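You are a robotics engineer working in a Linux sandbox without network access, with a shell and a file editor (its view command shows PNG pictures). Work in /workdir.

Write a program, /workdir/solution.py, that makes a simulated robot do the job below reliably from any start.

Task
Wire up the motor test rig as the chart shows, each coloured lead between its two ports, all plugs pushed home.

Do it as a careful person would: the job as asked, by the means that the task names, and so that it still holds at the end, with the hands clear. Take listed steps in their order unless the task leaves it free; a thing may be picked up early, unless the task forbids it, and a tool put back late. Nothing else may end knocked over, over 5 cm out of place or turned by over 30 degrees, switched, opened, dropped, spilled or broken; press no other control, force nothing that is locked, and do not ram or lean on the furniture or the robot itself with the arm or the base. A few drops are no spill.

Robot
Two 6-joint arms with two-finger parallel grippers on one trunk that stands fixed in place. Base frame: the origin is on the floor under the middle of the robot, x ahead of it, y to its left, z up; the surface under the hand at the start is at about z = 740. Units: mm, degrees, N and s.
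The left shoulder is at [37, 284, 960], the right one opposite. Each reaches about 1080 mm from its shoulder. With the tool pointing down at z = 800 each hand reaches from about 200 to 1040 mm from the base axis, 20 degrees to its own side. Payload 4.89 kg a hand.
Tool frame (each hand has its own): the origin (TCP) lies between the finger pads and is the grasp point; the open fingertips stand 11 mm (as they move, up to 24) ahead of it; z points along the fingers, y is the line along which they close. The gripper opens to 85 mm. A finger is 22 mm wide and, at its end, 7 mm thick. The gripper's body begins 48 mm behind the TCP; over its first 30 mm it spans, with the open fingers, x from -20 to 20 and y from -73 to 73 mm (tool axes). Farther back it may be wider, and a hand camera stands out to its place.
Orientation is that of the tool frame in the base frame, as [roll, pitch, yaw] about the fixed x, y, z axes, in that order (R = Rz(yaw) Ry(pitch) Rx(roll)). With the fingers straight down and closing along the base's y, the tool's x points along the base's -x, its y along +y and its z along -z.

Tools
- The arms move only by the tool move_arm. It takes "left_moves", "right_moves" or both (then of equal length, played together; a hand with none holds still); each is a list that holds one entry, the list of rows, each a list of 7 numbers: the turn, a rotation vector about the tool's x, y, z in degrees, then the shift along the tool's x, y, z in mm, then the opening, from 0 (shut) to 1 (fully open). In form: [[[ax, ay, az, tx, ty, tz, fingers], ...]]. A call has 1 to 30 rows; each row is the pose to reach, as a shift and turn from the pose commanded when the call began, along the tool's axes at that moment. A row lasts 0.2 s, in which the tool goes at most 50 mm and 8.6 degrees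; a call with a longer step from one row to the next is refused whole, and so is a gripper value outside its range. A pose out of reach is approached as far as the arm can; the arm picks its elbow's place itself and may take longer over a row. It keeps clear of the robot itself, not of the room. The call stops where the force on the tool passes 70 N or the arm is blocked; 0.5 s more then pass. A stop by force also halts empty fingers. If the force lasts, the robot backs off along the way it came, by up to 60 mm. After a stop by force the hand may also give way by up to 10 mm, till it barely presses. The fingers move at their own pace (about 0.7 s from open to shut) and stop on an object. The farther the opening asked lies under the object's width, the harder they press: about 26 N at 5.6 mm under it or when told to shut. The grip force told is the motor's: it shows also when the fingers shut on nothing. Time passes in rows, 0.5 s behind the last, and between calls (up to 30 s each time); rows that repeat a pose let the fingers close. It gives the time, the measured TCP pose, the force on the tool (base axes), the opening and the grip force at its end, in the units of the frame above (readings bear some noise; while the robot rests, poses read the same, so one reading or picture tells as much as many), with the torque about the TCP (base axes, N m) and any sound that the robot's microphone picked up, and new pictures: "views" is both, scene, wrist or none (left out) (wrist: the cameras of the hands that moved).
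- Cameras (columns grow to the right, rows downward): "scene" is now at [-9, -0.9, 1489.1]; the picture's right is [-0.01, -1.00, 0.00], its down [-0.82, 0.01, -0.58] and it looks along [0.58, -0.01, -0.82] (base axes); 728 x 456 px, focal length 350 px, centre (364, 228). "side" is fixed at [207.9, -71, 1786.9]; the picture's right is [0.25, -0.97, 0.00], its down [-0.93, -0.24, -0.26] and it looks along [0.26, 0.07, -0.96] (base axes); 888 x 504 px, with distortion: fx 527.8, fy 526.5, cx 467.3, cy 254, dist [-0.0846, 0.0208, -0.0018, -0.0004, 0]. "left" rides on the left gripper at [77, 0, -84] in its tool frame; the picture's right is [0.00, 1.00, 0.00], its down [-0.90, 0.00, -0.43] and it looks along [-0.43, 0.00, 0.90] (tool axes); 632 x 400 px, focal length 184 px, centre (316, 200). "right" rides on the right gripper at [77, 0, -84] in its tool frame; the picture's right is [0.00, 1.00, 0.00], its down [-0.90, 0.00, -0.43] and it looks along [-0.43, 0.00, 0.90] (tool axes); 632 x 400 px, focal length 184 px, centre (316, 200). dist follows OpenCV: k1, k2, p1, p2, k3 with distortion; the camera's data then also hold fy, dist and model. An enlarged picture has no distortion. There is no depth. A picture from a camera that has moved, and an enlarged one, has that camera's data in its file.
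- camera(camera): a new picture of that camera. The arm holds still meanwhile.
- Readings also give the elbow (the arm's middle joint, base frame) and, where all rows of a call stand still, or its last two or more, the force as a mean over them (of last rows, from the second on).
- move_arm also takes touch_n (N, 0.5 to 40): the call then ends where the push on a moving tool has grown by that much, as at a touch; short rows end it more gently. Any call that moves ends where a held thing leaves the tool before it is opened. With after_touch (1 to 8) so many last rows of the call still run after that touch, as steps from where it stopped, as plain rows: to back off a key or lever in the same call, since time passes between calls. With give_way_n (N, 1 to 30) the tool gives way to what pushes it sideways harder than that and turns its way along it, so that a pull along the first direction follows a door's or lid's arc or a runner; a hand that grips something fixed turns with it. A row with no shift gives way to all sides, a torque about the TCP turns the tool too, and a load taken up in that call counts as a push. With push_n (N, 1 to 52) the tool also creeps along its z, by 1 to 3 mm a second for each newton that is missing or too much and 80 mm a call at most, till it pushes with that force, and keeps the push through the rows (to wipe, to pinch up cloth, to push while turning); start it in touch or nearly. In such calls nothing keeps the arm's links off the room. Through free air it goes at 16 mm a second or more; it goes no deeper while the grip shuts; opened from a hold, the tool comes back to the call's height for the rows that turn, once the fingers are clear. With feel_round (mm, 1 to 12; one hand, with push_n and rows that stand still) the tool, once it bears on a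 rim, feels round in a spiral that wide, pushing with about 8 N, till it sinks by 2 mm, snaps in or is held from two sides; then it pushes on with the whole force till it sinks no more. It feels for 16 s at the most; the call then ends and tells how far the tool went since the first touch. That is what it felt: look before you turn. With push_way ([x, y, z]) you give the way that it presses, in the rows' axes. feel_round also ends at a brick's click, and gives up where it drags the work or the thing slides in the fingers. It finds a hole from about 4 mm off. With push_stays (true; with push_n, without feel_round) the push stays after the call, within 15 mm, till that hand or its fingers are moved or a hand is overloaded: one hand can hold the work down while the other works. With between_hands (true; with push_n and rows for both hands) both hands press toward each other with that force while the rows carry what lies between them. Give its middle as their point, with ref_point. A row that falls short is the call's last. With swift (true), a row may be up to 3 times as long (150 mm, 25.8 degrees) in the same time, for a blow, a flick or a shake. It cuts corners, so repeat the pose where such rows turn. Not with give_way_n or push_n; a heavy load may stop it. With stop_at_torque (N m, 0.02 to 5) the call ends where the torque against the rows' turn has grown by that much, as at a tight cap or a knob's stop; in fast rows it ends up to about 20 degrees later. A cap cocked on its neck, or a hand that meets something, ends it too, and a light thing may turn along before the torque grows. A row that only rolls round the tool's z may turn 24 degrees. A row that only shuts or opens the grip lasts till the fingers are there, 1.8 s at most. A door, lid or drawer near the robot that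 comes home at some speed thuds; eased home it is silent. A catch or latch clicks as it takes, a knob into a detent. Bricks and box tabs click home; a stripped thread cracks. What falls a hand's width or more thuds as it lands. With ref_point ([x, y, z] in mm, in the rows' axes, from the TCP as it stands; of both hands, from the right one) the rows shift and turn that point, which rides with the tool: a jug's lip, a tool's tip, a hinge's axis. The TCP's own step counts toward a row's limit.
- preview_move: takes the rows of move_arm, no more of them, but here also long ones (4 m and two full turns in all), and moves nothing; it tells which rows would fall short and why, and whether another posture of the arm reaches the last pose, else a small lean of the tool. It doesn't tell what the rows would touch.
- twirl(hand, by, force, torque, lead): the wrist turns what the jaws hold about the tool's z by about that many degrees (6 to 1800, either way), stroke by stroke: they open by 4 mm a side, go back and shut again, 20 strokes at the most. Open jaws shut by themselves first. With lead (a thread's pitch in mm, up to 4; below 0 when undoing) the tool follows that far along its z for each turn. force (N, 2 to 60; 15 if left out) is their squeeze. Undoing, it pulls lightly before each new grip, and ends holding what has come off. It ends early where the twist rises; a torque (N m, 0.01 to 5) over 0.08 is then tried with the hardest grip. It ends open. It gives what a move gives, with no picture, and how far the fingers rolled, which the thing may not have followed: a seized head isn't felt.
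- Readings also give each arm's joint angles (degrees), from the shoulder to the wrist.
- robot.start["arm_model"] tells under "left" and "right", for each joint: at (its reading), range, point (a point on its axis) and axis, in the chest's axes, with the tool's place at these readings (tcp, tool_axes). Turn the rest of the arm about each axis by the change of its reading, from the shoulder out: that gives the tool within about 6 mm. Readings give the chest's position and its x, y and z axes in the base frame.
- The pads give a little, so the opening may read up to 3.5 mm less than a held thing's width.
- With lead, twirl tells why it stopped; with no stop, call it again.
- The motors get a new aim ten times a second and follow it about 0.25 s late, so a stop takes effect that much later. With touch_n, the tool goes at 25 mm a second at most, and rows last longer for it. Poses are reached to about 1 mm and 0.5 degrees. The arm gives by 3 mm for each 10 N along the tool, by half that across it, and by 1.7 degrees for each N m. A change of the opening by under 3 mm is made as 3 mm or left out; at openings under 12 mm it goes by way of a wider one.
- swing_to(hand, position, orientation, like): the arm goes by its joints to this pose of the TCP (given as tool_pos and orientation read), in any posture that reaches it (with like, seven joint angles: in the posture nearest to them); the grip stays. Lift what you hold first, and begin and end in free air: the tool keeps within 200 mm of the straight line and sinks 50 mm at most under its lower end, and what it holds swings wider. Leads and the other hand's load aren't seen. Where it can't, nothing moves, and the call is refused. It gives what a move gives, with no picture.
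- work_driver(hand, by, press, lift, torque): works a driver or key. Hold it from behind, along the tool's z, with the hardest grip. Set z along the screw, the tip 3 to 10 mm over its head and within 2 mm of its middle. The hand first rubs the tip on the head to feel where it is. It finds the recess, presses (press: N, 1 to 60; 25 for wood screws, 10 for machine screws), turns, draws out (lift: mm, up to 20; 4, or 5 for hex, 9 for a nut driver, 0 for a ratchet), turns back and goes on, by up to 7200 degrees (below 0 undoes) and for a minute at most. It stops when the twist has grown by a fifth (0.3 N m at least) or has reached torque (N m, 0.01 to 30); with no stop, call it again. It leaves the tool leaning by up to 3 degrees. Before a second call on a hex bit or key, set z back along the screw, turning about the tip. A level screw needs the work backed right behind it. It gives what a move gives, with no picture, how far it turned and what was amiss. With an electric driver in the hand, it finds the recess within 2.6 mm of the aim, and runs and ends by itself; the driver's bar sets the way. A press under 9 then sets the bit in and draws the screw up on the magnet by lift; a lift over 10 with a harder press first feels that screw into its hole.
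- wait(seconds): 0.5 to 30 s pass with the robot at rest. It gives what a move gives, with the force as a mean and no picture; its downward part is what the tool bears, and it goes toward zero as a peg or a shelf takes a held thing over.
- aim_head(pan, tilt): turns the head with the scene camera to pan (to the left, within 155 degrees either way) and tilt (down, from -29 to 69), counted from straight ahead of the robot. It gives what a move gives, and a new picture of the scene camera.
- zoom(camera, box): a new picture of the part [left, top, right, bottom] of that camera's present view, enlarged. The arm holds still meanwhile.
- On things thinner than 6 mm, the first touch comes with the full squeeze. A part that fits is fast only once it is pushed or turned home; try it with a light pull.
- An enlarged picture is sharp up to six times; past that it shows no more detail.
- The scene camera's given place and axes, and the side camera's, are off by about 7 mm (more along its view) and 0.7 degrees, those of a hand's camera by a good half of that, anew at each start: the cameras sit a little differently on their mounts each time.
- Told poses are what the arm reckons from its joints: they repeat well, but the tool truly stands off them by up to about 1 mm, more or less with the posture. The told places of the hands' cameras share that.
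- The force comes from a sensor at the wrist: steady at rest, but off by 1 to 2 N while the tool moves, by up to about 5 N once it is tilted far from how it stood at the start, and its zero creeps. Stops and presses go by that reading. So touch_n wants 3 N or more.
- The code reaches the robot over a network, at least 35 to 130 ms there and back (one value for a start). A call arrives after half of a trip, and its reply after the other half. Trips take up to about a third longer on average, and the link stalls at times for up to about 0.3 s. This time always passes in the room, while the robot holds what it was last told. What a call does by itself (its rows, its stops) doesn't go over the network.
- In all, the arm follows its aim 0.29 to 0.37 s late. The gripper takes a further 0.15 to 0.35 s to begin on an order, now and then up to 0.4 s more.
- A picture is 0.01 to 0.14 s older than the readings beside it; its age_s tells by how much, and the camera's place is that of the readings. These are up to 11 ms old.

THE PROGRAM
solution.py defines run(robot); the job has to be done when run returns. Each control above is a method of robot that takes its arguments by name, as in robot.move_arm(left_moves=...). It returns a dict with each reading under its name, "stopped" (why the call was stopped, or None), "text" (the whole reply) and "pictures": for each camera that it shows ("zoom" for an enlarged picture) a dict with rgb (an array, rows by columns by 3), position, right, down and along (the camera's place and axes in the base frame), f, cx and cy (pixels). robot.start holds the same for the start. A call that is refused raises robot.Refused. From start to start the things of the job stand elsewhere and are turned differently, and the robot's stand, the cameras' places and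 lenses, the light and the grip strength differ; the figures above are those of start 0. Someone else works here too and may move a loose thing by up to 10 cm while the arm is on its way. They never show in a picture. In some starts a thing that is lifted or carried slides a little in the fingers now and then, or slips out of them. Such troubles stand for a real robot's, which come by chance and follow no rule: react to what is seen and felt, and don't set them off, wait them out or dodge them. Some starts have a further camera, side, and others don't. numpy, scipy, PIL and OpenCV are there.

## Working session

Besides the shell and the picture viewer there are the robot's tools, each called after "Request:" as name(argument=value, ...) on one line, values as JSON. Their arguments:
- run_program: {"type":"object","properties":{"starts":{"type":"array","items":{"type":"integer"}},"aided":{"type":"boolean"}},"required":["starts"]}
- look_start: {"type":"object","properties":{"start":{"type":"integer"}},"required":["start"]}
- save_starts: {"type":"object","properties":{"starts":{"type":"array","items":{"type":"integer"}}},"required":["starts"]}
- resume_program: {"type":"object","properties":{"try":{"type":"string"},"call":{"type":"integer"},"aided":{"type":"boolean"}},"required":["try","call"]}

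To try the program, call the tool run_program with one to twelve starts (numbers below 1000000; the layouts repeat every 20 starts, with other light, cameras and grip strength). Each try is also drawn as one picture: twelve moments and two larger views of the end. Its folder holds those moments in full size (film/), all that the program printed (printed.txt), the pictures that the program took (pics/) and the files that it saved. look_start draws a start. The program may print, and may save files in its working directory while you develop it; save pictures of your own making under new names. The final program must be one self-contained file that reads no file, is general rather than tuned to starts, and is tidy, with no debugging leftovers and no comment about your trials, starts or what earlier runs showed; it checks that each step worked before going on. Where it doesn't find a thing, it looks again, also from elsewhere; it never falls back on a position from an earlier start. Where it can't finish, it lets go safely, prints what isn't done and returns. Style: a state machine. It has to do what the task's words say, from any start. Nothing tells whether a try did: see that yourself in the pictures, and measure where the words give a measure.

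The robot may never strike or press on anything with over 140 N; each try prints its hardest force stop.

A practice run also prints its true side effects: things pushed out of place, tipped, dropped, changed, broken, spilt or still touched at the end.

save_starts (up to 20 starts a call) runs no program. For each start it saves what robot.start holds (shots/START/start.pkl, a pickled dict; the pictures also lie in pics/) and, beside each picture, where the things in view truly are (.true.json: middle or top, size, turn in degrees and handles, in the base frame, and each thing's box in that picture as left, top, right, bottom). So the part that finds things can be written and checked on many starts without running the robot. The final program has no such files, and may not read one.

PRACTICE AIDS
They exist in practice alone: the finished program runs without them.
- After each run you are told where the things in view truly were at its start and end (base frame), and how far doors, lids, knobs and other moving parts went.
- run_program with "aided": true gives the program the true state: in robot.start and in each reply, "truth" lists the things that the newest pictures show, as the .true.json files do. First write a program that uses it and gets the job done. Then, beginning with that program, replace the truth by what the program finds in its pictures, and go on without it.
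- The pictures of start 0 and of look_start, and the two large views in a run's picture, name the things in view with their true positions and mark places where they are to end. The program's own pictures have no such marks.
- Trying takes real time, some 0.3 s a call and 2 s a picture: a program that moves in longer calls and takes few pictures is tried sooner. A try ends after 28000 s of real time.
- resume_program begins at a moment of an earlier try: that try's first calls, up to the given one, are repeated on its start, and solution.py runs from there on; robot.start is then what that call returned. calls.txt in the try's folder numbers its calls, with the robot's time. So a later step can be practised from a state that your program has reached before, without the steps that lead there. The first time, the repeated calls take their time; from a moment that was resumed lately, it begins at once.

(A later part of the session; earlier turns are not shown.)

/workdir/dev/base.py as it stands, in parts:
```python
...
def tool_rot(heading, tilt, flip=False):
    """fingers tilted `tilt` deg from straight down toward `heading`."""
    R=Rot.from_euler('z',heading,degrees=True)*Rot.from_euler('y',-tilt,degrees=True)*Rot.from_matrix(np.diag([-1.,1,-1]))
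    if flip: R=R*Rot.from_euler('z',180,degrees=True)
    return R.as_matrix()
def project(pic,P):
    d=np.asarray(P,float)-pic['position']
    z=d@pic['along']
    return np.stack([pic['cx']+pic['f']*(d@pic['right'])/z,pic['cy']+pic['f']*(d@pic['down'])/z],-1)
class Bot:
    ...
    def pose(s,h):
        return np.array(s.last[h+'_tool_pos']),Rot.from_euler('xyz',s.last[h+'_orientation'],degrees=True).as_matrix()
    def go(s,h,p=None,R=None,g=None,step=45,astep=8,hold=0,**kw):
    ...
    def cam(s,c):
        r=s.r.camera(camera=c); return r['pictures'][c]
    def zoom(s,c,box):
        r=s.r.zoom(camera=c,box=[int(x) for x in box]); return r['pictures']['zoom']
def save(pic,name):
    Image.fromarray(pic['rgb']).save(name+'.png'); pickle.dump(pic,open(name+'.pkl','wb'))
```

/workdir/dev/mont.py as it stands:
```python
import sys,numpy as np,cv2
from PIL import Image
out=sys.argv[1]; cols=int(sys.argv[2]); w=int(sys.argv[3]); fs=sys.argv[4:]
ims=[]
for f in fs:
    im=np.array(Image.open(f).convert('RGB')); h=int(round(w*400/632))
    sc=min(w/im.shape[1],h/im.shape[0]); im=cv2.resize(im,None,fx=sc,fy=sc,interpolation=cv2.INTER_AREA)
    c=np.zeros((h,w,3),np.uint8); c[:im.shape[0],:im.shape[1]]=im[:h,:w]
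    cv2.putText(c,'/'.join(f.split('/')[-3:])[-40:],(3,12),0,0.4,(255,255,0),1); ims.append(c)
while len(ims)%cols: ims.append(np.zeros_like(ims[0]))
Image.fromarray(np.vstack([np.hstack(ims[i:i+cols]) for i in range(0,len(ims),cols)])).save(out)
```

Request:
run_program(starts=[0], aided=true)

```text
start 0: the program ran to its end; ended at 34 s after 31 calls; force stops 0; side effects: none; picture: runs/003_start0/film.png
truly, at the start (base frame, mm): yellow test lead middle [358.0, -163.0, 743.0]; yellow plug middle [447.0, -112.0, 747.0], turned -74.0 degrees; yellow plug middle [461.0, -160.0, 747.0], turned -74.0 degrees; red test lead middle [338.0, 154.0, 743.0]; red plug middle [425.0, 207.0, 747.0], turned -73.0 degrees; red plug middle [440.0, 159.0, 747.0], turned -73.0 degrees; green test lead middle [504.0, -318.0, 743.0]; green plug middle [593.0, -267.0, 747.0], turned -74.0 degrees; green plug middle [606.0, -315.0, 747.0], turned -74.0 degrees; blue test lead middle [409.0, 90.0, 743.0]; blue plug middle [507.0, 119.0, 747.0], turned -88.0 degrees; blue plug middle [509.0, 69.0, 747.0], turned -88.0 degrees; white test lead middle [378.0, -66.0, 743.0]; white plug middle [468.0, -19.0, 747.0], turned -77.0 degrees; white plug middle [480.0, -67.0, 747.0], turned -77.0 degrees; motor test rig middle [619.0, 2.0, 830.0], turned -92.0 degrees
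truly, at the end (base frame, mm): yellow test lead middle [358.0, -163.0, 743.0]; yellow plug middle [447.0, -112.0, 747.0], turned -74.0 degrees; yellow plug middle [461.0, -160.0, 747.0], turned -74.0 degrees; red test lead middle [439.0, 161.0, 743.0]; red plug middle [543.0, 161.0, 747.0], turned -102.0 degrees; red plug middle [531.0, 133.0, 747.0], turned -90.0 degrees; green test lead middle [504.0, -318.0, 743.0]; green plug middle [593.0, -267.0, 747.0], turned -74.0 degrees; green plug middle [606.0, -315.0, 747.0], turned -74.0 degrees; blue test lead middle [409.0, 90.0, 743.0]; blue plug middle [507.0, 119.0, 747.0], turned -88.0 degrees; blue plug middle [509.0, 69.0, 747.0], turned -88.0 degrees; white test lead middle [378.0, -66.0, 743.0]; white plug middle [468.0, -19.0, 747.0], turned -77.0 degrees; white plug middle [480.0, -67.0, 747.0], turned -77.0 degrees; motor test rig middle [619.0, 2.0, 830.0], turned -92.0 degrees
-163.0] F [0.3, -0.3, 0.4] w 30.4 0.1 None []
low 3.5 [416.9, 204.4, 772.1] [-179.9, 15.0, -163.0] F [-0.4, -0.1, 1.0] w 30.4 0.0 None []
touch 5.3 [417.7, 204.4, 765.6] [-179.9, 15.0, -163.1] F [-0.4, -0.5, 0.0] w 30.4 0.1 stopped in row 6 (left hand): the force on the tool changed by as much as was asked; the commanded pose now lies on the row's line, as far along as the tool got ["stopped in row 6 (left hand): the force on the tool changed by as much as was asked; the commanded pose now lies on the row's line, as far along as the tool got"]
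up 6.3 [417.4, 204.3, 768.1] [179.6, 15.1, -163.2] F [-0.4, -0.3, -0.1] w 30.4 0.0 None []
shut 8.4 [417.5, 204.4, 768.1] [179.6, 15.1, -163.2] F [-0.3, -0.6, -0.2] w 13.7 25.6 None []
off [-2.03063187  0.16127133 22.92205326]
lift 9.6 [416.8, 204.7, 808.2] [179.6, 15.1, -163.2] F [0.4, 0.0, -0.4] w 13.7 25.6 None []
pre 11.6 [516.7, 166.3, 806.3] [-180.0, 14.7, 178.2] F [-0.1, 0.8, -0.2] w 13.7 26.6 None []
    [('red test lead', [423.0, 156.0, 755.0], None, None), ('red plug', [525.0, 166.0, 785.0], -92.0, 90), ('red plug', [516.0, 133.0, 747.0], -88.0, 90), ('motor test rig', [619.0, 2.0, 830.0], -92.0, 0)]
near 16.3 [533.2, 164.2, 806.2] [180.0, 15.2, 177.8] F [-0.5, -0.6, -0.5] w 13.7 26.3 None []
in0 18.2 [535.9, 165.2, 806.5] [179.9, 14.4, 178.3] F [-2.3, -0.3, -1.5] w 13.7 25.2 None []
in2 19.5 [535.8, 165.3, 806.3] [-179.7, 14.9, 178.0] F [-8.9, 2.3, -0.8] w 13.7 25.8 None []
in4 20.9 [536.0, 165.0, 806.6] [179.8, 14.4, 178.1] F [-20.7, 3.7, 1.6] w 13.7 25.8 None []
in6 22.2 [540.7, 165.3, 806.1] [-180.0, 14.3, 177.7] F [-28.2, 4.4, 1.8] w 13.7 25.8 None []
in8 23.6 [545.4, 164.4, 806.3] [179.8, 15.6, 178.1] F [-23.9, 6.0, -1.0] w 13.7 26.5 None []
in10 25.0 [546.2, 164.4, 806.5] [180.0, 14.7, 178.0] F [-24.0, 4.7, -0.6] w 13.7 26.1 None []
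in12 26.3 [549.0, 164.2, 806.9] [-179.9, 15.3, 178.2] F [-20.9, 6.1, -2.7] w 13.7 25.7 None []
in14 27.7 [549.8, 164.1, 807.1] [179.8, 15.0, 177.6] F [-20.3, 4.1, -1.7] w 13.7 25.7 None []
in16 29.1 [552.7, 164.0, 806.4] [-179.8, 14.9, 178.1] F [-20.4, 3.8, -1.4] w 13.7 25.2 None []
in18 30.4 [552.7, 164.0, 806.4] [-179.9, 14.8, 178.0] F [-25.9, 1.7, -0.7] w 13.7 25.9 None []
open 32.5 [552.7, 163.9, 806.6] [-179.9, 14.8, 178.0] F [-0.7, -0.2, -0.6] w 25.6 0.1 None []
    [('red test lead', [439.0, 161.0, 743.0], None, None), ('red plug', [543.0, 161.0, 747.0], -102.0, 90), ('red plug', [531.0, 133.0, 747.0], -90.0, 90), ('motor test rig', [619.0, 2.0, 830.0], -92.0, 0)]
```

```bash
cd /workdir/runs/003_start0; python3 ../../dev/mont.py ../../out/m.png 3 520 a0.png a1.png a2.png a3.png a4.png a5.png b0.png b1.png b2.png b3.png b4.png b5.png
```

```text
(no output)
```

View /workdir/out/m.png

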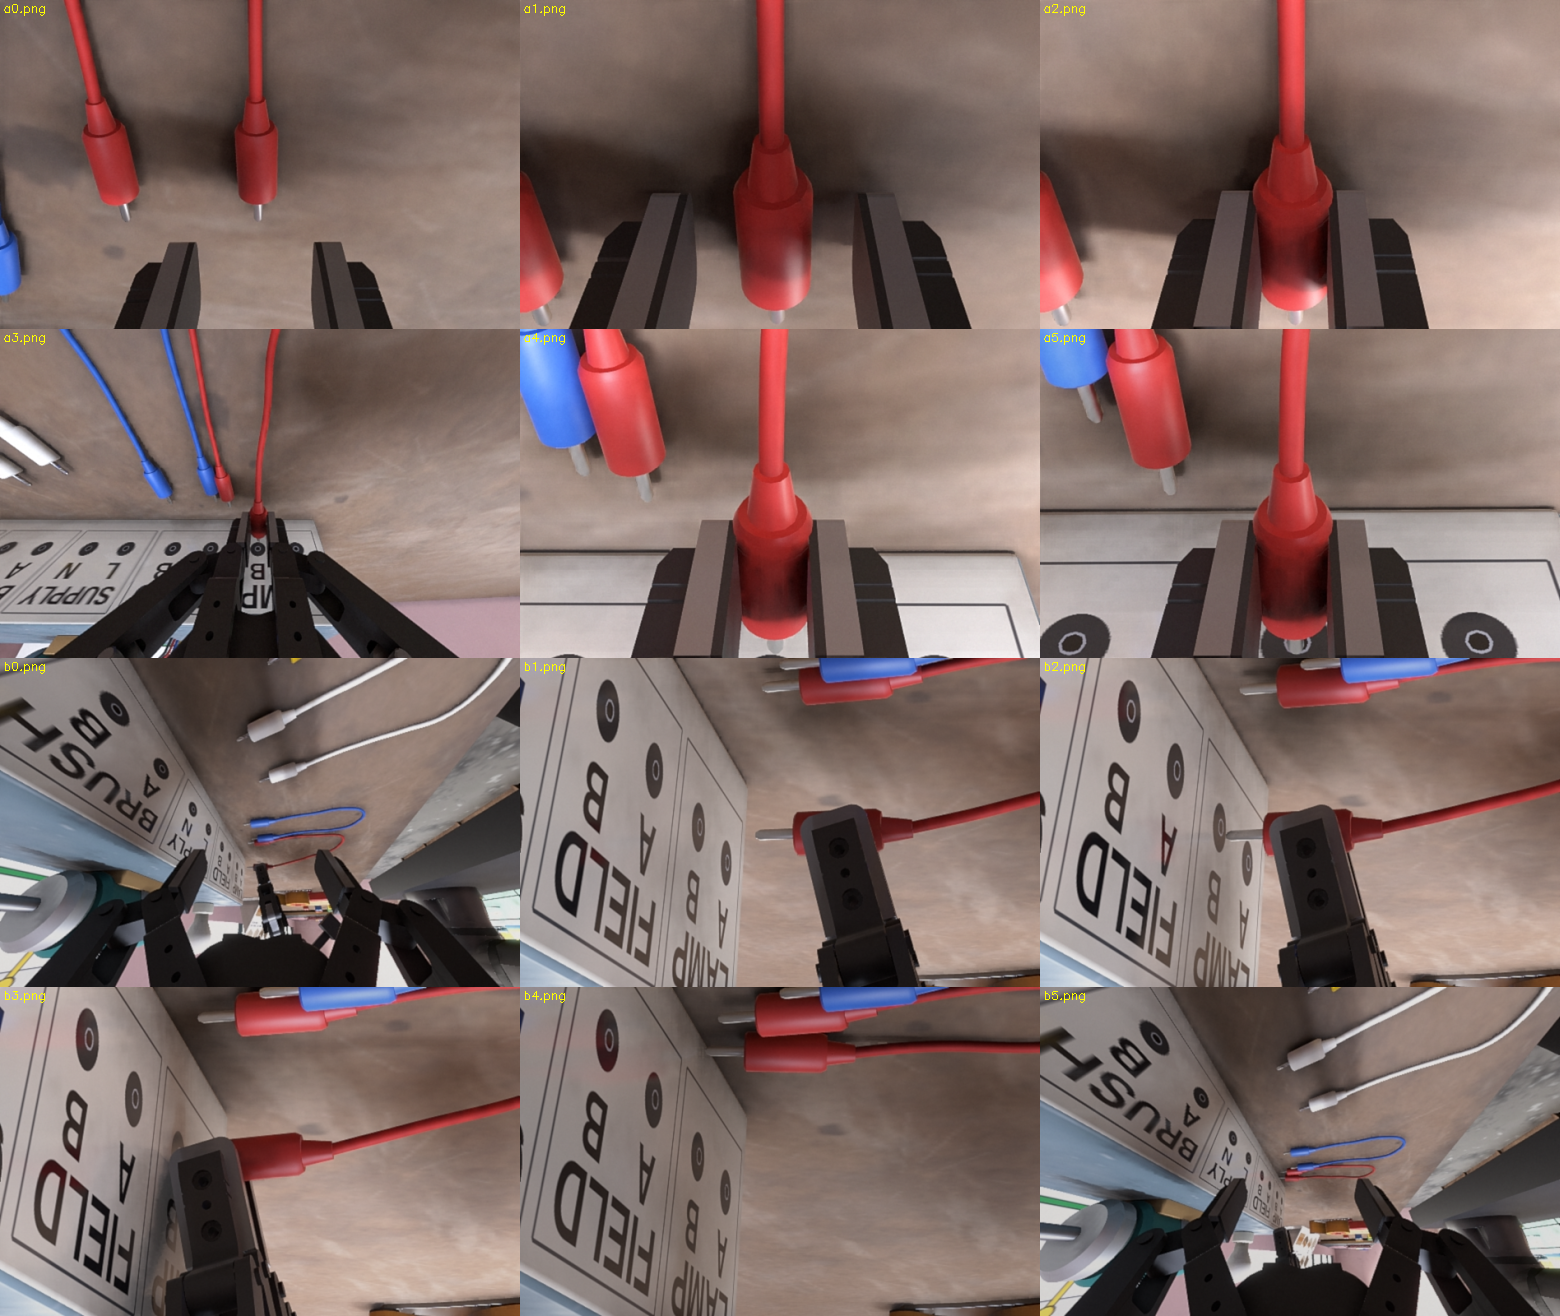

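```bash
cd /workdir; cat dev/base.py > solution.py; cat >> solution.py <<'EOF'
def st(b,h,tag):
    r=b.last; print(tag,r['time'],r[h+'_tool_pos'],r[h+'_orientation'],'F',r[h+'_contact_force'],'w',r[h+'_gripper_width'],r['stopped'], [l for l in r['text'].split('\n') if not l.startswith(('left','right','time','chest','head'))])
def tr(r,name):
    print('   ',[(o['name'],o['centre'],o.get('yaw'),o.get('tilt')) for o in r['truth'] if name in o['name'] or 'rig' in o['name']])
def run(robot):
    b=Bot(robot); h='left'; b.open[h]=0
    a=np.radians(-2); n=np.array([np.cos(a),np.sin(a),0]); s=np.array([-n[1],n[0],0]); c=np.array([619,2,785.])-55*n
    port=c+160*s
    pic=b.cam('right')
    u=project(pic,port-30*n); box=[u[0]-53,u[1]-33,u[0]+53,u[1]+33]
    p,R=b.pose(h)
    b.last=robot.move_arm(left_moves=[[[0,0,0,0,0,0,0]]*3],push_n=18,feel_round=4,push_way=[float(x) for x in R.T@n]); st(b,h,'feel'); print(b.last['text'])
    save(b.zoom('right',box),'b2'); save(b.zoom(h,[246,180,386,270]),'a5')
    for k in range(3):
        p,R=b.pose(h)
        b.go(h,p+(4+2*k)*n,R,hold=2); st(b,h,'in%d'%k)
    save(b.zoom('right',box),'b3')
    b.go(h,g=0.3);st(b,h,'open')
    r=b.go(h,b.pose(h)[0]+[-10,0,60],views='both'); tr(r,'red')
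    save(b.zoom('right',box),'b4'); save(b.cam('right'),'b5'); save(r['pictures'][h],'a6'); save(r['pictures']['scene'],'a7')
EOF
cat runs/003_start0/calls.txt | head -20
```

```text
1 2.1 s move_arm
2 2.3 s zoom
3 3.5 s move_arm
4 5.3 s move_arm
5 6.3 s move_arm
6 6.5 s zoom
7 8.4 s move_arm
8 8.5 s zoom
9 9.6 s move_arm
10 11.6 s move_arm
11 11.8 s zoom
12 14.9 s move_arm
13 15.2 s zoom
14 16.3 s move_arm
15 16.4 s zoom
16 16.7 s zoom
17 18.2 s move_arm
18 19.5 s move_arm
19 20.9 s move_arm
20 22.2 s move_arm
```

Request:
resume_program(try="003_start0", call=14, aided=true)

```text
start 0: the program ran to its end; ended at 32 s after 12 calls; force stops 0; side effects: none; picture: runs/004_start0/film.png
truly, at the start (base frame, mm): yellow test lead middle [358.0, -163.0, 743.0]; yellow plug middle [447.0, -112.0, 747.0], turned -74.0 degrees; yellow plug middle [461.0, -160.0, 747.0], turned -74.0 degrees; red test lead middle [338.0, 154.0, 743.0]; red plug middle [425.0, 207.0, 747.0], turned -73.0 degrees; red plug middle [440.0, 159.0, 747.0], turned -73.0 degrees; green test lead middle [504.0, -318.0, 743.0]; green plug middle [593.0, -267.0, 747.0], turned -74.0 degrees; green plug middle [606.0, -315.0, 747.0], turned -74.0 degrees; blue test lead middle [409.0, 90.0, 743.0]; blue plug middle [507.0, 119.0, 747.0], turned -88.0 degrees; blue plug middle [509.0, 69.0, 747.0], turned -88.0 degrees; white test lead middle [378.0, -66.0, 743.0]; white plug middle [468.0, -19.0, 747.0], turned -77.0 degrees; white plug middle [480.0, -67.0, 747.0], turned -77.0 degrees; motor test rig middle [619.0, 2.0, 830.0], turned -92.0 degrees
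truly, at the end (base frame, mm): yellow test lead middle [358.0, -163.0, 743.0]; yellow plug middle [447.0, -112.0, 747.0], turned -74.0 degrees; yellow plug middle [461.0, -160.0, 747.0], turned -74.0 degrees; red test lead middle [453.0, 159.0, 755.0]; red plug middle [559.0, 164.0, 782.0], turned -92.0 degrees; red plug middle [543.0, 129.0, 747.0], turned -91.0 degrees; green test lead middle [504.0, -318.0, 743.0]; green plug middle [593.0, -267.0, 747.0], turned -74.0 degrees; green plug middle [606.0, -315.0, 747.0], turned -74.0 degrees; blue test lead middle [409.0, 90.0, 743.0]; blue plug middle [507.0, 119.0, 747.0], turned -88.0 degrees; blue plug middle [509.0, 69.0, 747.0], turned -88.0 degrees; white test lead middle [378.0, -66.0, 743.0]; white plug middle [468.0, -19.0, 747.0], turned -77.0 degrees; white plug middle [480.0, -67.0, 747.0], turned -77.0 degrees; motor test rig middle [619.0, 2.0, 830.0], turned -92.0 degrees
feel 23.2 [546.6, 164.0, 804.9] [179.6, 11.4, 177.8] F [-2.2, 0.4, -0.7] w 13.7 stopped in row 3 (left hand): it sank and bears again, or is held from two sides; the commanded pose is now the measured one ['the left tool went since the first touch: [10.7, -0.3, -1.2]', 'stopped in row 3 (left hand): it sank and bears again, or is held from two sides; the commanded pose is now the measured one']
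time: 23.2
left_tool_pos: [546.6, 164.0, 804.9]
left_orientation: [179.6, 11.4, 177.8]
left_contact_force: [-2.2, 0.4, -0.7]
left_mean force: [-8.56, 0.02, -0.11]
left_wrist_torque: [-0.05, -0.17, -0.01]
left_gripper_width: 13.7
left_grasp_force: 25.5
left_joint angles: [15.0, 24.0, 0.0, 122.0, 157.0, 92.9, 12.5]
left_elbow: [224.9, 369.0, 1348.1]
right_tool_pos: [489.9, -20.2, 850.3]
right_orientation: [-179.9, 29.9, -100.0]
right_contact_force: [-0.2, -0.8, 0.3]
right_mean force: [-0.18, -0.64, 0.49]
right_wrist_torque: [0.07, -0.03, -0.06]
right_gripper_width: 85.1
right_grasp_force: 0.2
right_joint angles: [18.9, 21.7, 0.0, 123.4, 160.8, 64.2, -57.5]
right_elbow: [206.0, -363.0, 1355.0]
left joints allow a turn about the tool's z of: [180.0, -160.0]
the left tool went since the first touch: [10.7, -0.3, -1.2]
chest position: [0.1, 0.1, 960.0]
chest axes: [[1.0, 0.0, 0.0], [0.0, 1.0, 0.0], [0.0, 0.0, 1.0]]
head pan, tilt: [-0.7, 54.8]
stopped in row 3 (left hand): it sank and bears again, or is held from two sides; the commanded pose is now the measured one
in0 25.1 [546.7, 163.9, 805.1] [179.5, 10.9, 177.8] F [-13.3, 1.4, 1.4] w 13.7 None []
in1 26.5 [552.0, 163.8, 804.1] [179.6, 10.5, 177.8] F [-14.9, 0.0, -1.3] w 13.7 None ['heard: snap']
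in2 27.8 [554.7, 163.7, 803.6] [179.5, 9.5, 177.8] F [-31.3, 1.7, 2.3] w 13.7 None []
open 30.3 [554.7, 163.7, 803.6] [179.4, 9.4, 177.8] F [-0.7, 0.0, -0.3] w 25.6 None []
    [('red test lead', [453.0, 159.0, 755.0], None, None), ('red plug', [559.0, 164.0, 782.0], -92.0, 90), ('red plug', [543.0, 129.0, 747.0], -91.0, 90), ('motor test rig', [619.0, 2.0, 830.0], -92.0, 0)]
```

```bash
cd /workdir/runs/004_start0; python3 ../../dev/mont.py ../../out/m.png 3 520 a5.png b2.png b3.png b4.png a6.png a7.png
```

```text
(no output)
```

View /workdir/out/m.png

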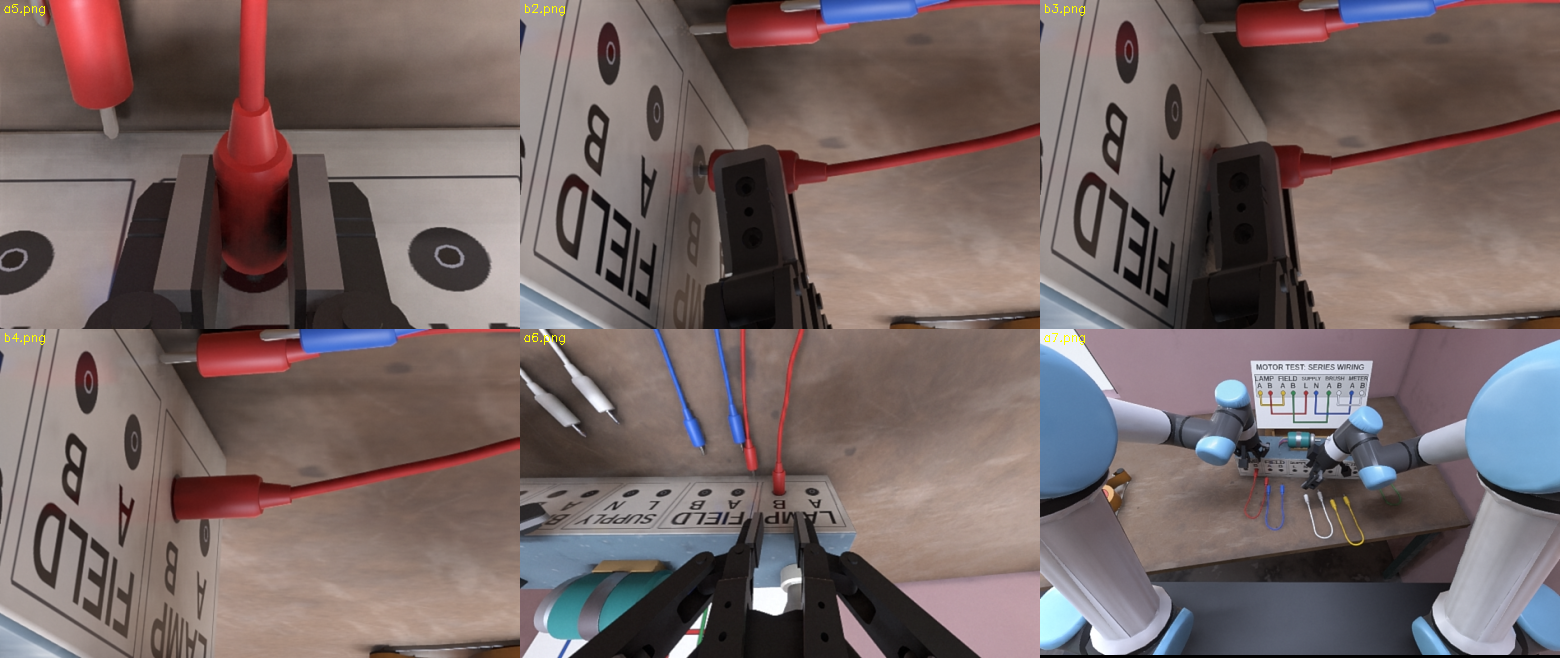

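```bash
cd /workdir; cat dev/base.py > solution.py; cat >> solution.py <<'EOF'
def tr(r,name):
    print('   ',r['time'],r['right_contact_force'],[(o['name'],o['centre'],o.get('yaw'),o.get('tilt')) for o in r['truth'] if name in o['name'] and 'plug' in o['name']])
def run(robot):
    b=Bot(robot); h='right'
    T=15
    hd=16; P=np.array([447,-112,746.5]); ax=np.array([np.cos(np.radians(hd)),np.sin(np.radians(hd)),0])
    R=tool_rot(hd,T); off=np.array([0,0,22.])
    G=P-3*ax-R@off
    b.go('left',[400,330,900],tool_rot(-80,40))
    b.go(h,G+[0,0,50],R,g=0.33)
    b.go(h,G,R)
    b.go(h,g=0)
    k=0
    def snap():
        nonlocal k
        r=robot.zoom(camera='scene',box=[220,130,520,340]); save(r['pictures']['zoom'],'s%d'%k)
        r2=robot.zoom(camera='left',box=[156,100,476,300]); save(r2['pictures']['zoom'],'l%d'%k); tr(r2,'yellow'); k+=1
    for dz in (60,120,180,240,300):
        b.go(h,G+[0,0,dz],R,step=15,hold=3); snap()
    b.go(h,G+[0,0,20],R,step=15,hold=3); snap()
EOF
```

```text
(no output)
```

Request:
run_program(starts=[0], aided=true)

```text
start 0: the program crashed; ended at 10 s after 7 calls; force stops 0; side effects: tr yellow lead a is still touched; picture: runs/005_start0/film.png
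truly, at the start (base frame, mm): yellow test lead middle [358.0, -163.0, 743.0]; yellow plug middle [447.0, -112.0, 747.0], turned -74.0 degrees; yellow plug middle [461.0, -160.0, 747.0], turned -74.0 degrees; red test lead middle [338.0, 154.0, 743.0]; red plug middle [425.0, 207.0, 747.0], turned -73.0 degrees; red plug middle [440.0, 159.0, 747.0], turned -73.0 degrees; green test lead middle [504.0, -318.0, 743.0]; green plug middle [593.0, -267.0, 747.0], turned -74.0 degrees; green plug middle [606.0, -315.0, 747.0], turned -74.0 degrees; blue test lead middle [409.0, 90.0, 743.0]; blue plug middle [507.0, 119.0, 747.0], turned -88.0 degrees; blue plug middle [509.0, 69.0, 747.0], turned -88.0 degrees; white test lead middle [378.0, -66.0, 743.0]; white plug middle [468.0, -19.0, 747.0], turned -77.0 degrees; white plug middle [480.0, -67.0, 747.0], turned -77.0 degrees; motor test rig middle [619.0, 2.0, 830.0], turned -92.0 degrees
truly, at the end (base frame, mm): yellow test lead middle [359.0, -158.0, 764.0]; yellow plug middle [447.0, -111.0, 806.0], turned -74.0 degrees; yellow plug middle [462.0, -164.0, 747.0], turned -74.0 degrees; red test lead middle [338.0, 154.0, 743.0]; red plug middle [425.0, 207.0, 747.0], turned -73.0 degrees; red plug middle [440.0, 159.0, 747.0], turned -73.0 degrees; green test lead middle [504.0, -318.0, 743.0]; green plug middle [593.0, -267.0, 747.0], turned -74.0 degrees; green plug middle [606.0, -315.0, 747.0], turned -74.0 degrees; blue test lead middle [409.0, 90.0, 743.0]; blue plug middle [507.0, 119.0, 747.0], turned -88.0 degrees; blue plug middle [509.0, 69.0, 747.0], turned -88.0 degrees; white test lead middle [378.0, -66.0, 743.0]; white plug middle [468.0, -19.0, 747.0], turned -77.0 degrees; white plug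 middle [480.0, -67.0, 747.0], turned -77.0 degrees; motor test rig middle [619.0, 2.0, 830.0], turned -92.0 degrees
Traceback (most recent call last):
  File "solution.py", line 57, in run
    b.go(h,G+[0,0,dz],R,step=15,hold=3); snap()
                                         ~~~~^^
  File "solution.py", line 55, in snap
    r2=robot.zoom(camera='left',box=[156,100,476,300]); save(r2['pictures']['zoom'],'l%d'%k); tr(r2,'yellow'); k+=1
                                                                                              ~~^^^^^^^^^^^^^
  File "solution.py", line 40, in tr
    print('   ',r['time'],r['right_contact_force'],[(o['name'],o['centre'],o.get('yaw'),o.get('tilt')) for o in r['truth'] if name in o['name'] and 'plug' in o['name']])
                ~^^^^^^^^
KeyError: 'time'
```

```bash
cd /workdir; sed -i "s/r\['time'\],r\['right_contact_force'\],//" solution.py
```

```text
(no output)
```

Request:
run_program(starts=[0], aided=true)

```text
start 0: the program ran to its end; ended at 28 s after 22 calls; force stops 0; side effects: tr yellow lead a is still touched; picture: runs/006_start0/film.png
truly, at the start (base frame, mm): yellow test lead middle [358.0, -163.0, 743.0]; yellow plug middle [447.0, -112.0, 747.0], turned -74.0 degrees; yellow plug middle [461.0, -160.0, 747.0], turned -74.0 degrees; red test lead middle [338.0, 154.0, 743.0]; red plug middle [425.0, 207.0, 747.0], turned -73.0 degrees; red plug middle [440.0, 159.0, 747.0], turned -73.0 degrees; green test lead middle [504.0, -318.0, 743.0]; green plug middle [593.0, -267.0, 747.0], turned -74.0 degrees; green plug middle [606.0, -315.0, 747.0], turned -74.0 degrees; blue test lead middle [409.0, 90.0, 743.0]; blue plug middle [507.0, 119.0, 747.0], turned -88.0 degrees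; blue plug middle [509.0, 69.0, 747.0], turned -88.0 degrees; white test lead middle [378.0, -66.0, 743.0]; white plug middle [468.0, -19.0, 747.0], turned -77.0 degrees; white plug middle [480.0, -67.0, 747.0], turned -77.0 degrees; motor test rig middle [619.0, 2.0, 830.0], turned -92.0 degrees
truly, at the end (base frame, mm): yellow test lead middle [342.0, -144.0, 747.0]; yellow plug middle [446.0, -111.0, 766.0], turned -74.0 degrees; yellow plug middle [427.0, -206.0, 747.0], turned -112.0 degrees; red test lead middle [338.0, 154.0, 743.0]; red plug middle [425.0, 207.0, 747.0], turned -73.0 degrees; red plug middle [440.0, 159.0, 747.0], turned -73.0 degrees; green test lead middle [504.0, -318.0, 743.0]; green plug middle [593.0, -267.0, 747.0], turned -74.0 degrees; green plug middle [606.0, -315.0, 747.0], turned -74.0 degrees; blue test lead middle [409.0, 90.0, 743.0]; blue plug middle [507.0, 119.0, 747.0], turned -88.0 degrees; blue plug middle [509.0, 69.0, 747.0], turned -88.0 degrees; white test lead middle [378.0, -66.0, 743.0]; white plug middle [468.0, -19.0, 747.0], turned -77.0 degrees; white plug middle [480.0, -67.0, 747.0], turned -77.0 degrees; motor test rig middle [619.0, 2.0, 830.0], turned -92.0 degrees
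    [('yellow plug', [446.0, -112.0, 807.0], -74.0, 90), ('yellow plug', [462.0, -164.0, 747.0], -74.0, 90)]
    [('yellow plug', [447.0, -112.0, 867.0], -75.0, 90), ('yellow plug', [463.0, -164.0, 748.0], -86.0, 85)]
    [('yellow plug', [446.0, -112.0, 926.0], -74.0, 90), ('yellow plug', [466.0, -164.0, 751.0], -115.0, 67)]
    [('yellow plug', [446.0, -112.0, 987.0], -74.0, 90), ('yellow plug', [464.0, -163.0, 756.0], 177.0, 54)]
    [('yellow plug', [447.0, -112.0, 1047.0], -74.0, 90), ('yellow plug', [363.0, -161.0, 765.0], 135.0, 11)]
    [('yellow plug', [446.0, -111.0, 766.0], -74.0, 90), ('yellow plug', [427.0, -206.0, 747.0], -112.0, 90)]
```

```bash
cd /workdir/runs/006_start0; cat printed.txt; python3 ../../dev/mont.py ../../out/m.png 4 400 s0.png l0.png s1.png l1.png s2.png l2.png s3.png l3.png s4.png l4.png s5.png l5.png
```

```text
    [('yellow plug', [446.0, -112.0, 807.0], -74.0, 90), ('yellow plug', [462.0, -164.0, 747.0], -74.0, 90)]
    [('yellow plug', [447.0, -112.0, 867.0], -75.0, 90), ('yellow plug', [463.0, -164.0, 748.0], -86.0, 85)]
    [('yellow plug', [446.0, -112.0, 926.0], -74.0, 90), ('yellow plug', [466.0, -164.0, 751.0], -115.0, 67)]
    [('yellow plug', [446.0, -112.0, 987.0], -74.0, 90), ('yellow plug', [464.0, -163.0, 756.0], 177.0, 54)]
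    [('yellow plug', [447.0, -112.0, 1047.0], -74.0, 90), ('yellow plug', [363.0, -161.0, 765.0], 135.0, 11)]
    [('yellow plug', [446.0, -111.0, 766.0], -74.0, 90), ('yellow plug', [427.0, -206.0, 747.0], -112.0, 90)]
```

View /workdir/out/m.png

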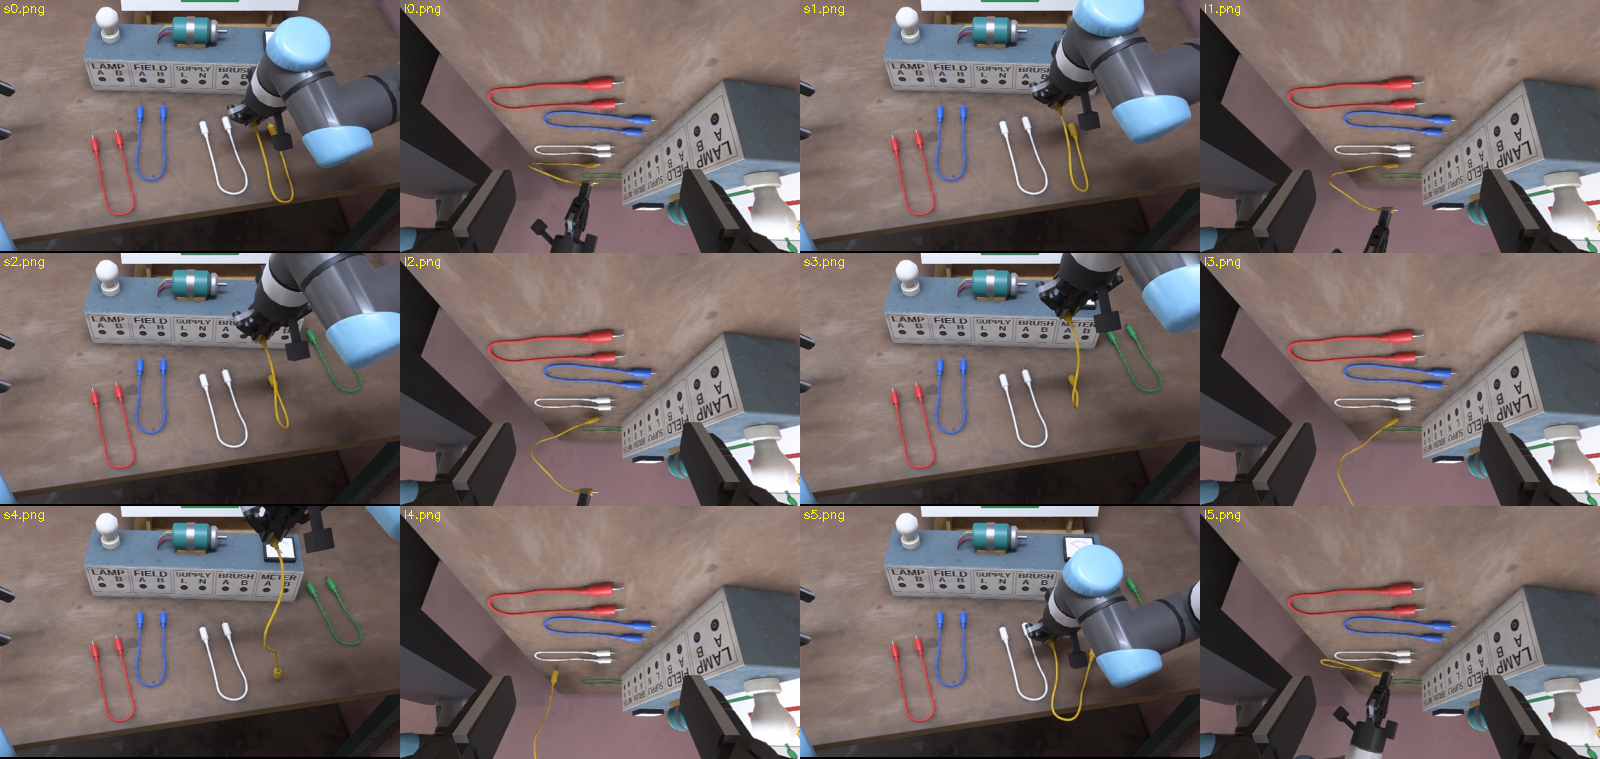

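```bash
cd /workdir; cat dev/base.py > solution.py; cat >> solution.py <<'EOF'
def run(robot):
    b=Bot(robot); h='left'
    cp,cR=b.pose(h)
    def mv(p,R,hold=0,step=45):
        nonlocal cp,cR
        p=np.array(p,float)
        rv=Rot.from_matrix(cR.T@R).as_rotvec(degrees=True); t=cR.T@(p-cp)
        n=max(1,int(np.ceil(max(np.linalg.norm(rv)/8,np.linalg.norm(t)/step))))
        rows=[[float(x) for x in (*(rv*k/n),*(t*k/n),0.3)] for k in range(1,n+1)]
        rows+=[rows[-1]]*hold
        b.last=robot.move_arm(left_moves=[rows],views='none'); cp,cR=p,R
        m,mR=b.pose(h)
        print(b.last['time'],np.round(p,1),hold,'err',np.round(m-p,1),np.round(Rot.from_matrix(mR@R.T).as_rotvec(degrees=True),1))
    R=tool_rot(0,15)
    mv([450,150,850],R); mv([450,150,850],R); mv([450,150,850],R,hold=5)
    for k in range(1,6): mv([450+k,150,850],R)
    for k in range(1,6): mv([455,150+k*0.5,850],R)
    for k in range(1,4): mv([455,152.5,850+k*0.5],R,hold=3)
    for k in range(1,4): mv([455+10*k,152.5,851.5],R,step=5)
    for k in range(1,4): mv([485-10*k,152.5,851.5],R,step=5,hold=4)
    mv([450,0,850],R);mv([450,150,850],R);mv([450,0,850],R);mv([450,150,850],R)
EOF
```

```text
(no output)
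```

Request:
run_program(starts=[0], aided=true)

```text
start 0: the program ran to its end; ended at 35 s after 26 calls; force stops 0; side effects: none; picture: runs/007_start0/film.png
truly, at the start (base frame, mm): yellow test lead middle [358.0, -163.0, 743.0]; yellow plug middle [447.0, -112.0, 747.0], turned -74.0 degrees; yellow plug middle [461.0, -160.0, 747.0], turned -74.0 degrees; red test lead middle [338.0, 154.0, 743.0]; red plug middle [425.0, 207.0, 747.0], turned -73.0 degrees; red plug middle [440.0, 159.0, 747.0], turned -73.0 degrees; green test lead middle [504.0, -318.0, 743.0]; green plug middle [593.0, -267.0, 747.0], turned -74.0 degrees; green plug middle [606.0, -315.0, 747.0], turned -74.0 degrees; blue test lead middle [409.0, 90.0, 743.0]; blue plug middle [507.0, 119.0, 747.0], turned -88.0 degrees; blue plug middle [509.0, 69.0, 747.0], turned -88.0 degrees; white test lead middle [378.0, -66.0, 743.0]; white plug middle [468.0, -19.0, 747.0], turned -77.0 degrees; white plug middle [480.0, -67.0, 747.0], turned -77.0 degrees; motor test rig middle [619.0, 2.0, 830.0], turned -92.0 degrees
truly, at the end (base frame, mm): yellow test lead middle [358.0, -163.0, 743.0]; yellow plug middle [447.0, -112.0, 747.0], turned -74.0 degrees; yellow plug middle [461.0, -160.0, 747.0], turned -74.0 degrees; red test lead middle [338.0, 154.0, 743.0]; red plug middle [425.0, 207.0, 747.0], turned -73.0 degrees; red plug middle [440.0, 159.0, 747.0], turned -73.0 degrees; green test lead middle [504.0, -318.0, 743.0]; green plug middle [593.0, -267.0, 747.0], turned -74.0 degrees; green plug middle [606.0, -315.0, 747.0], turned -74.0 degrees; blue test lead middle [409.0, 90.0, 743.0]; blue plug middle [507.0, 119.0, 747.0], turned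 -88.0 degrees; blue plug middle [509.0, 69.0, 747.0], turned -88.0 degrees; white test lead middle [378.0, -66.0, 743.0]; white plug middle [468.0, -19.0, 747.0], turned -77.0 degrees; white plug middle [480.0, -67.0, 747.0], turned -77.0 degrees; motor test rig middle [619.0, 2.0, 830.0], turned -92.0 degrees
2.1 [450. 150. 850.] 0 err [0.1 0.  0.5] [-0.1  0.1  0.1]
3.0 [450. 150. 850.] 0 err [0.2 0.  0.3] [-0.2  0.1  0. ]
5.0 [450. 150. 850.] 5 err [0.2 0.  0.3] [-0.2  0.1  0. ]
6.0 [451. 150. 850.] 0 err [0.1 0.1 0.4] [-0.2  0.1  0. ]
6.9 [452. 150. 850.] 0 err [0.2 0.  0.3] [-0.2  0.1  0. ]
7.9 [453. 150. 850.] 0 err [0.3 0.  0.3] [-0.2  0.1  0. ]
8.8 [454. 150. 850.] 0 err [0.2 0.  0.4] [-0.2  0.1  0. ]
9.8 [455. 150. 850.] 0 err [0.5 0.  0.1] [-0.2  0.1  0. ]
10.8 [455.  150.5 850. ] 0 err [ 0.5 -0.5  0.2] [-0.2  0.1  0. ]
11.8 [455. 151. 850.] 0 err [ 0.3 -0.1  0.2] [-0.2  0.1  0. ]
12.7 [455.  151.5 850. ] 0 err [ 0.3 -0.6  0.1] [-0.2  0.1  0. ]
13.7 [455. 152. 850.] 0 err [ 0.3 -0.1  0.4] [-0.2  0.1  0. ]
14.6 [455.  152.5 850. ] 0 err [0.2 0.5 0.3] [-0.2  0.1  0. ]
16.2 [455.  152.5 850.5] 3 err [ 0.2  0.6 -0.2] [-0.2  0.1  0. ]
17.7 [455.  152.5 851. ] 3 err [ 0.2  0.5 -0.7] [-0.2  0.1  0. ]
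19.3 [455.  152.5 851.5] 3 err [ 0.2  0.2 -0.3] [-0.2  0.1  0. ]
20.4 [465.  152.5 851.5] 0 err [ 0.   0.4 -0.2] [-0.2  0.1  0. ]
21.6 [475.  152.5 851.5] 0 err [-0.3  0.4 -0.4] [-0.1  0.1  0.1]
22.7 [485.  152.5 851.5] 0 err [ 0.2  0.3 -0.3] [-0.2  0.1  0. ]
24.7 [475.  152.5 851.5] 4 err [ 0.7  0.4 -0.7] [-0.2  0.1  0. ]
26.6 [465.  152.5 851.5] 4 err [0.6 0.4 0. ] [-0.2  0.1  0. ]
28.6 [455.  152.5 851.5] 4 err [-0.1  0.5 -0.3] [-0.2  0.1  0. ]
30.1 [450.   0. 850.] 0 err [-0.7 -0.4 -0.4] [0.1 0.1 0.1]
31.7 [450. 150. 850.] 0 err [-0.5  0.4  0.4] [-0.2  0.  -0.2]
33.2 [450.   0. 850.] 0 err [-0.3  0.  -0.6] [ 0.3  0.1 -0. ]
34.8 [450. 150. 850.] 0 err [-0.5  0.2 -0.7] [-0.2  0.  -0.2]
```

```bash
cd /workdir; cat > dev/base2.py <<'EOF'
class Bot(Bot):
    def __init__(s,robot):
        super().__init__(robot); s.cmd={h:s.pose(h) for h in('left','right')}
    def go(s,h,p=None,R=None,g=None,step=45,astep=8,hold=0,**kw):
        p0,R0=s.cmd[h]
        p=p0 if p is None else np.array(p,float); R=R0 if R is None else R
        if g is not None: s.open[h]=g
        rv=Rot.from_matrix(R0.T@R).as_rotvec(degrees=True); t=R0.T@(p-p0)
        n=max(1,int(np.ceil(max(np.linalg.norm(rv)/astep,np.linalg.norm(t)/step))))
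        rows=[[*(rv*k/n),*(t*k/n),s.open[h]] for k in range(1,n+1)]
        rows+= [rows[-1]]*hold
        rows=[[float(x) for x in r] for r in rows]
        kw.setdefault('views','none')
        s.last=s.r.move_arm(**{h+'_moves':[rows]},**kw)
        s.cmd[h]=(p,R)
        if s.last['stopped']: s.cmd[h]=s.pose(h)
        return s.last
def st(b,h,tag):
    r=b.last; print(tag,r['time'],r[h+'_tool_pos'],r[h+'_orientation'],'F',r[h+'_contact_force'],'w',r[h+'_gripper_width'], [l[:90] for l in r['text'].split('\n') if not l.startswith(('left','right','time','chest','head'))])
def dirv(a): return np.array([np.cos(np.radians(a)),np.sin(np.radians(a)),0])
EOF
cat dev/base.py dev/base2.py > solution.py; cat >> solution.py <<'EOF'
S=[200,160,110,70,20,-20,-70,-110,-160,-200]
def run(robot):
    b=Bot(robot)
    T0=robot.start['truth']; rig=[o for o in T0 if 'rig' in o['name']][0]
    hd0=rig['yaw']+90; n=dirv(hd0); s=dirv(hd0+90); c=np.array([*rig['centre'][:2],782.])-55*n
    k=[0]
    def loose(col):
        b.go('right',[450,-330,1000],tool_rot(0,0))
        u=project(robot.start['pictures']['scene'],c-60*n)
        r=robot.zoom(camera='scene',box=[int(u[0]-130),int(u[1]-80),int(u[0]+130),int(u[1]+83)]); save(r['pictures']['zoom'],'s%d'%k[0]); k[0]+=1
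        L=[o for o in r['truth'] if o['name']==col+' plug']
        print([(np.round([(o['centre']-c)@s,(o['centre']-c)@n]),o['centre'][2],o['yaw']+90-hd0,o['tilt']) for o in L])
        return sorted([o for o in L if o['centre'][2]<770],key=lambda o:o['centre'][1])
    def plug(h,o,port):
        hd=o['yaw']+90
        if abs(hd-hd0)>50: hd=hd0
        P=np.array([*o['centre'][:2],746.5]); R=tool_rot(hd,15)
        G=P-4*dirv(hd)-R@[0,0,22.]+[0,0,1.5]
        b.go(h,G+[0,0,90],R,g=0.3); b.go(h,G,R,step=20); st(b,h,'at'); b.go(h,g=0); st(b,h,'shut')
        p,Rr=b.pose(h); off=Rr.T@(P-p)
        b.go(h,p+[0,0,70]-25*n,step=20)
        R=tool_rot(hd0,15); Q=c+S[port]*s-25.5*n-R@off
        b.go(h,Q-40*n+[0,0,35],R,step=20); b.go(h,Q-10*n,R,step=20)
        b.go(h,Q+20*n,R,touch_n=6,step=4); st(b,h,'touch'); d=(b.pose(h)[0]-Q)@n; print('depth',d)
        if d<4:
            b.last=robot.move_arm(**{h+'_moves':[[[0,0,0,0,0,0,0]]*3]},push_n=12,feel_round=4,push_way=[float(x) for x in R.T@n]); st(b,h,'feel'); b.cmd[h]=b.pose(h)
        p=b.pose(h)[0]
        b.go(h,p+16*n,touch_n=24,step=2); st(b,h,'push'); print('depth',(b.pose(h)[0]-Q)@n)
        b.go(h,g=0.26); b.go(h,b.pose(h)[0]+[0,0,90]-15*n)
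    h='right'
    for col,pa,pb in (('white',9,7),('blue',5,8)):
        plug(h,loose(col)[0],pa); plug(h,loose(col)[0],pb)
    loose('blue')
EOF
```

```text
(no output)
```

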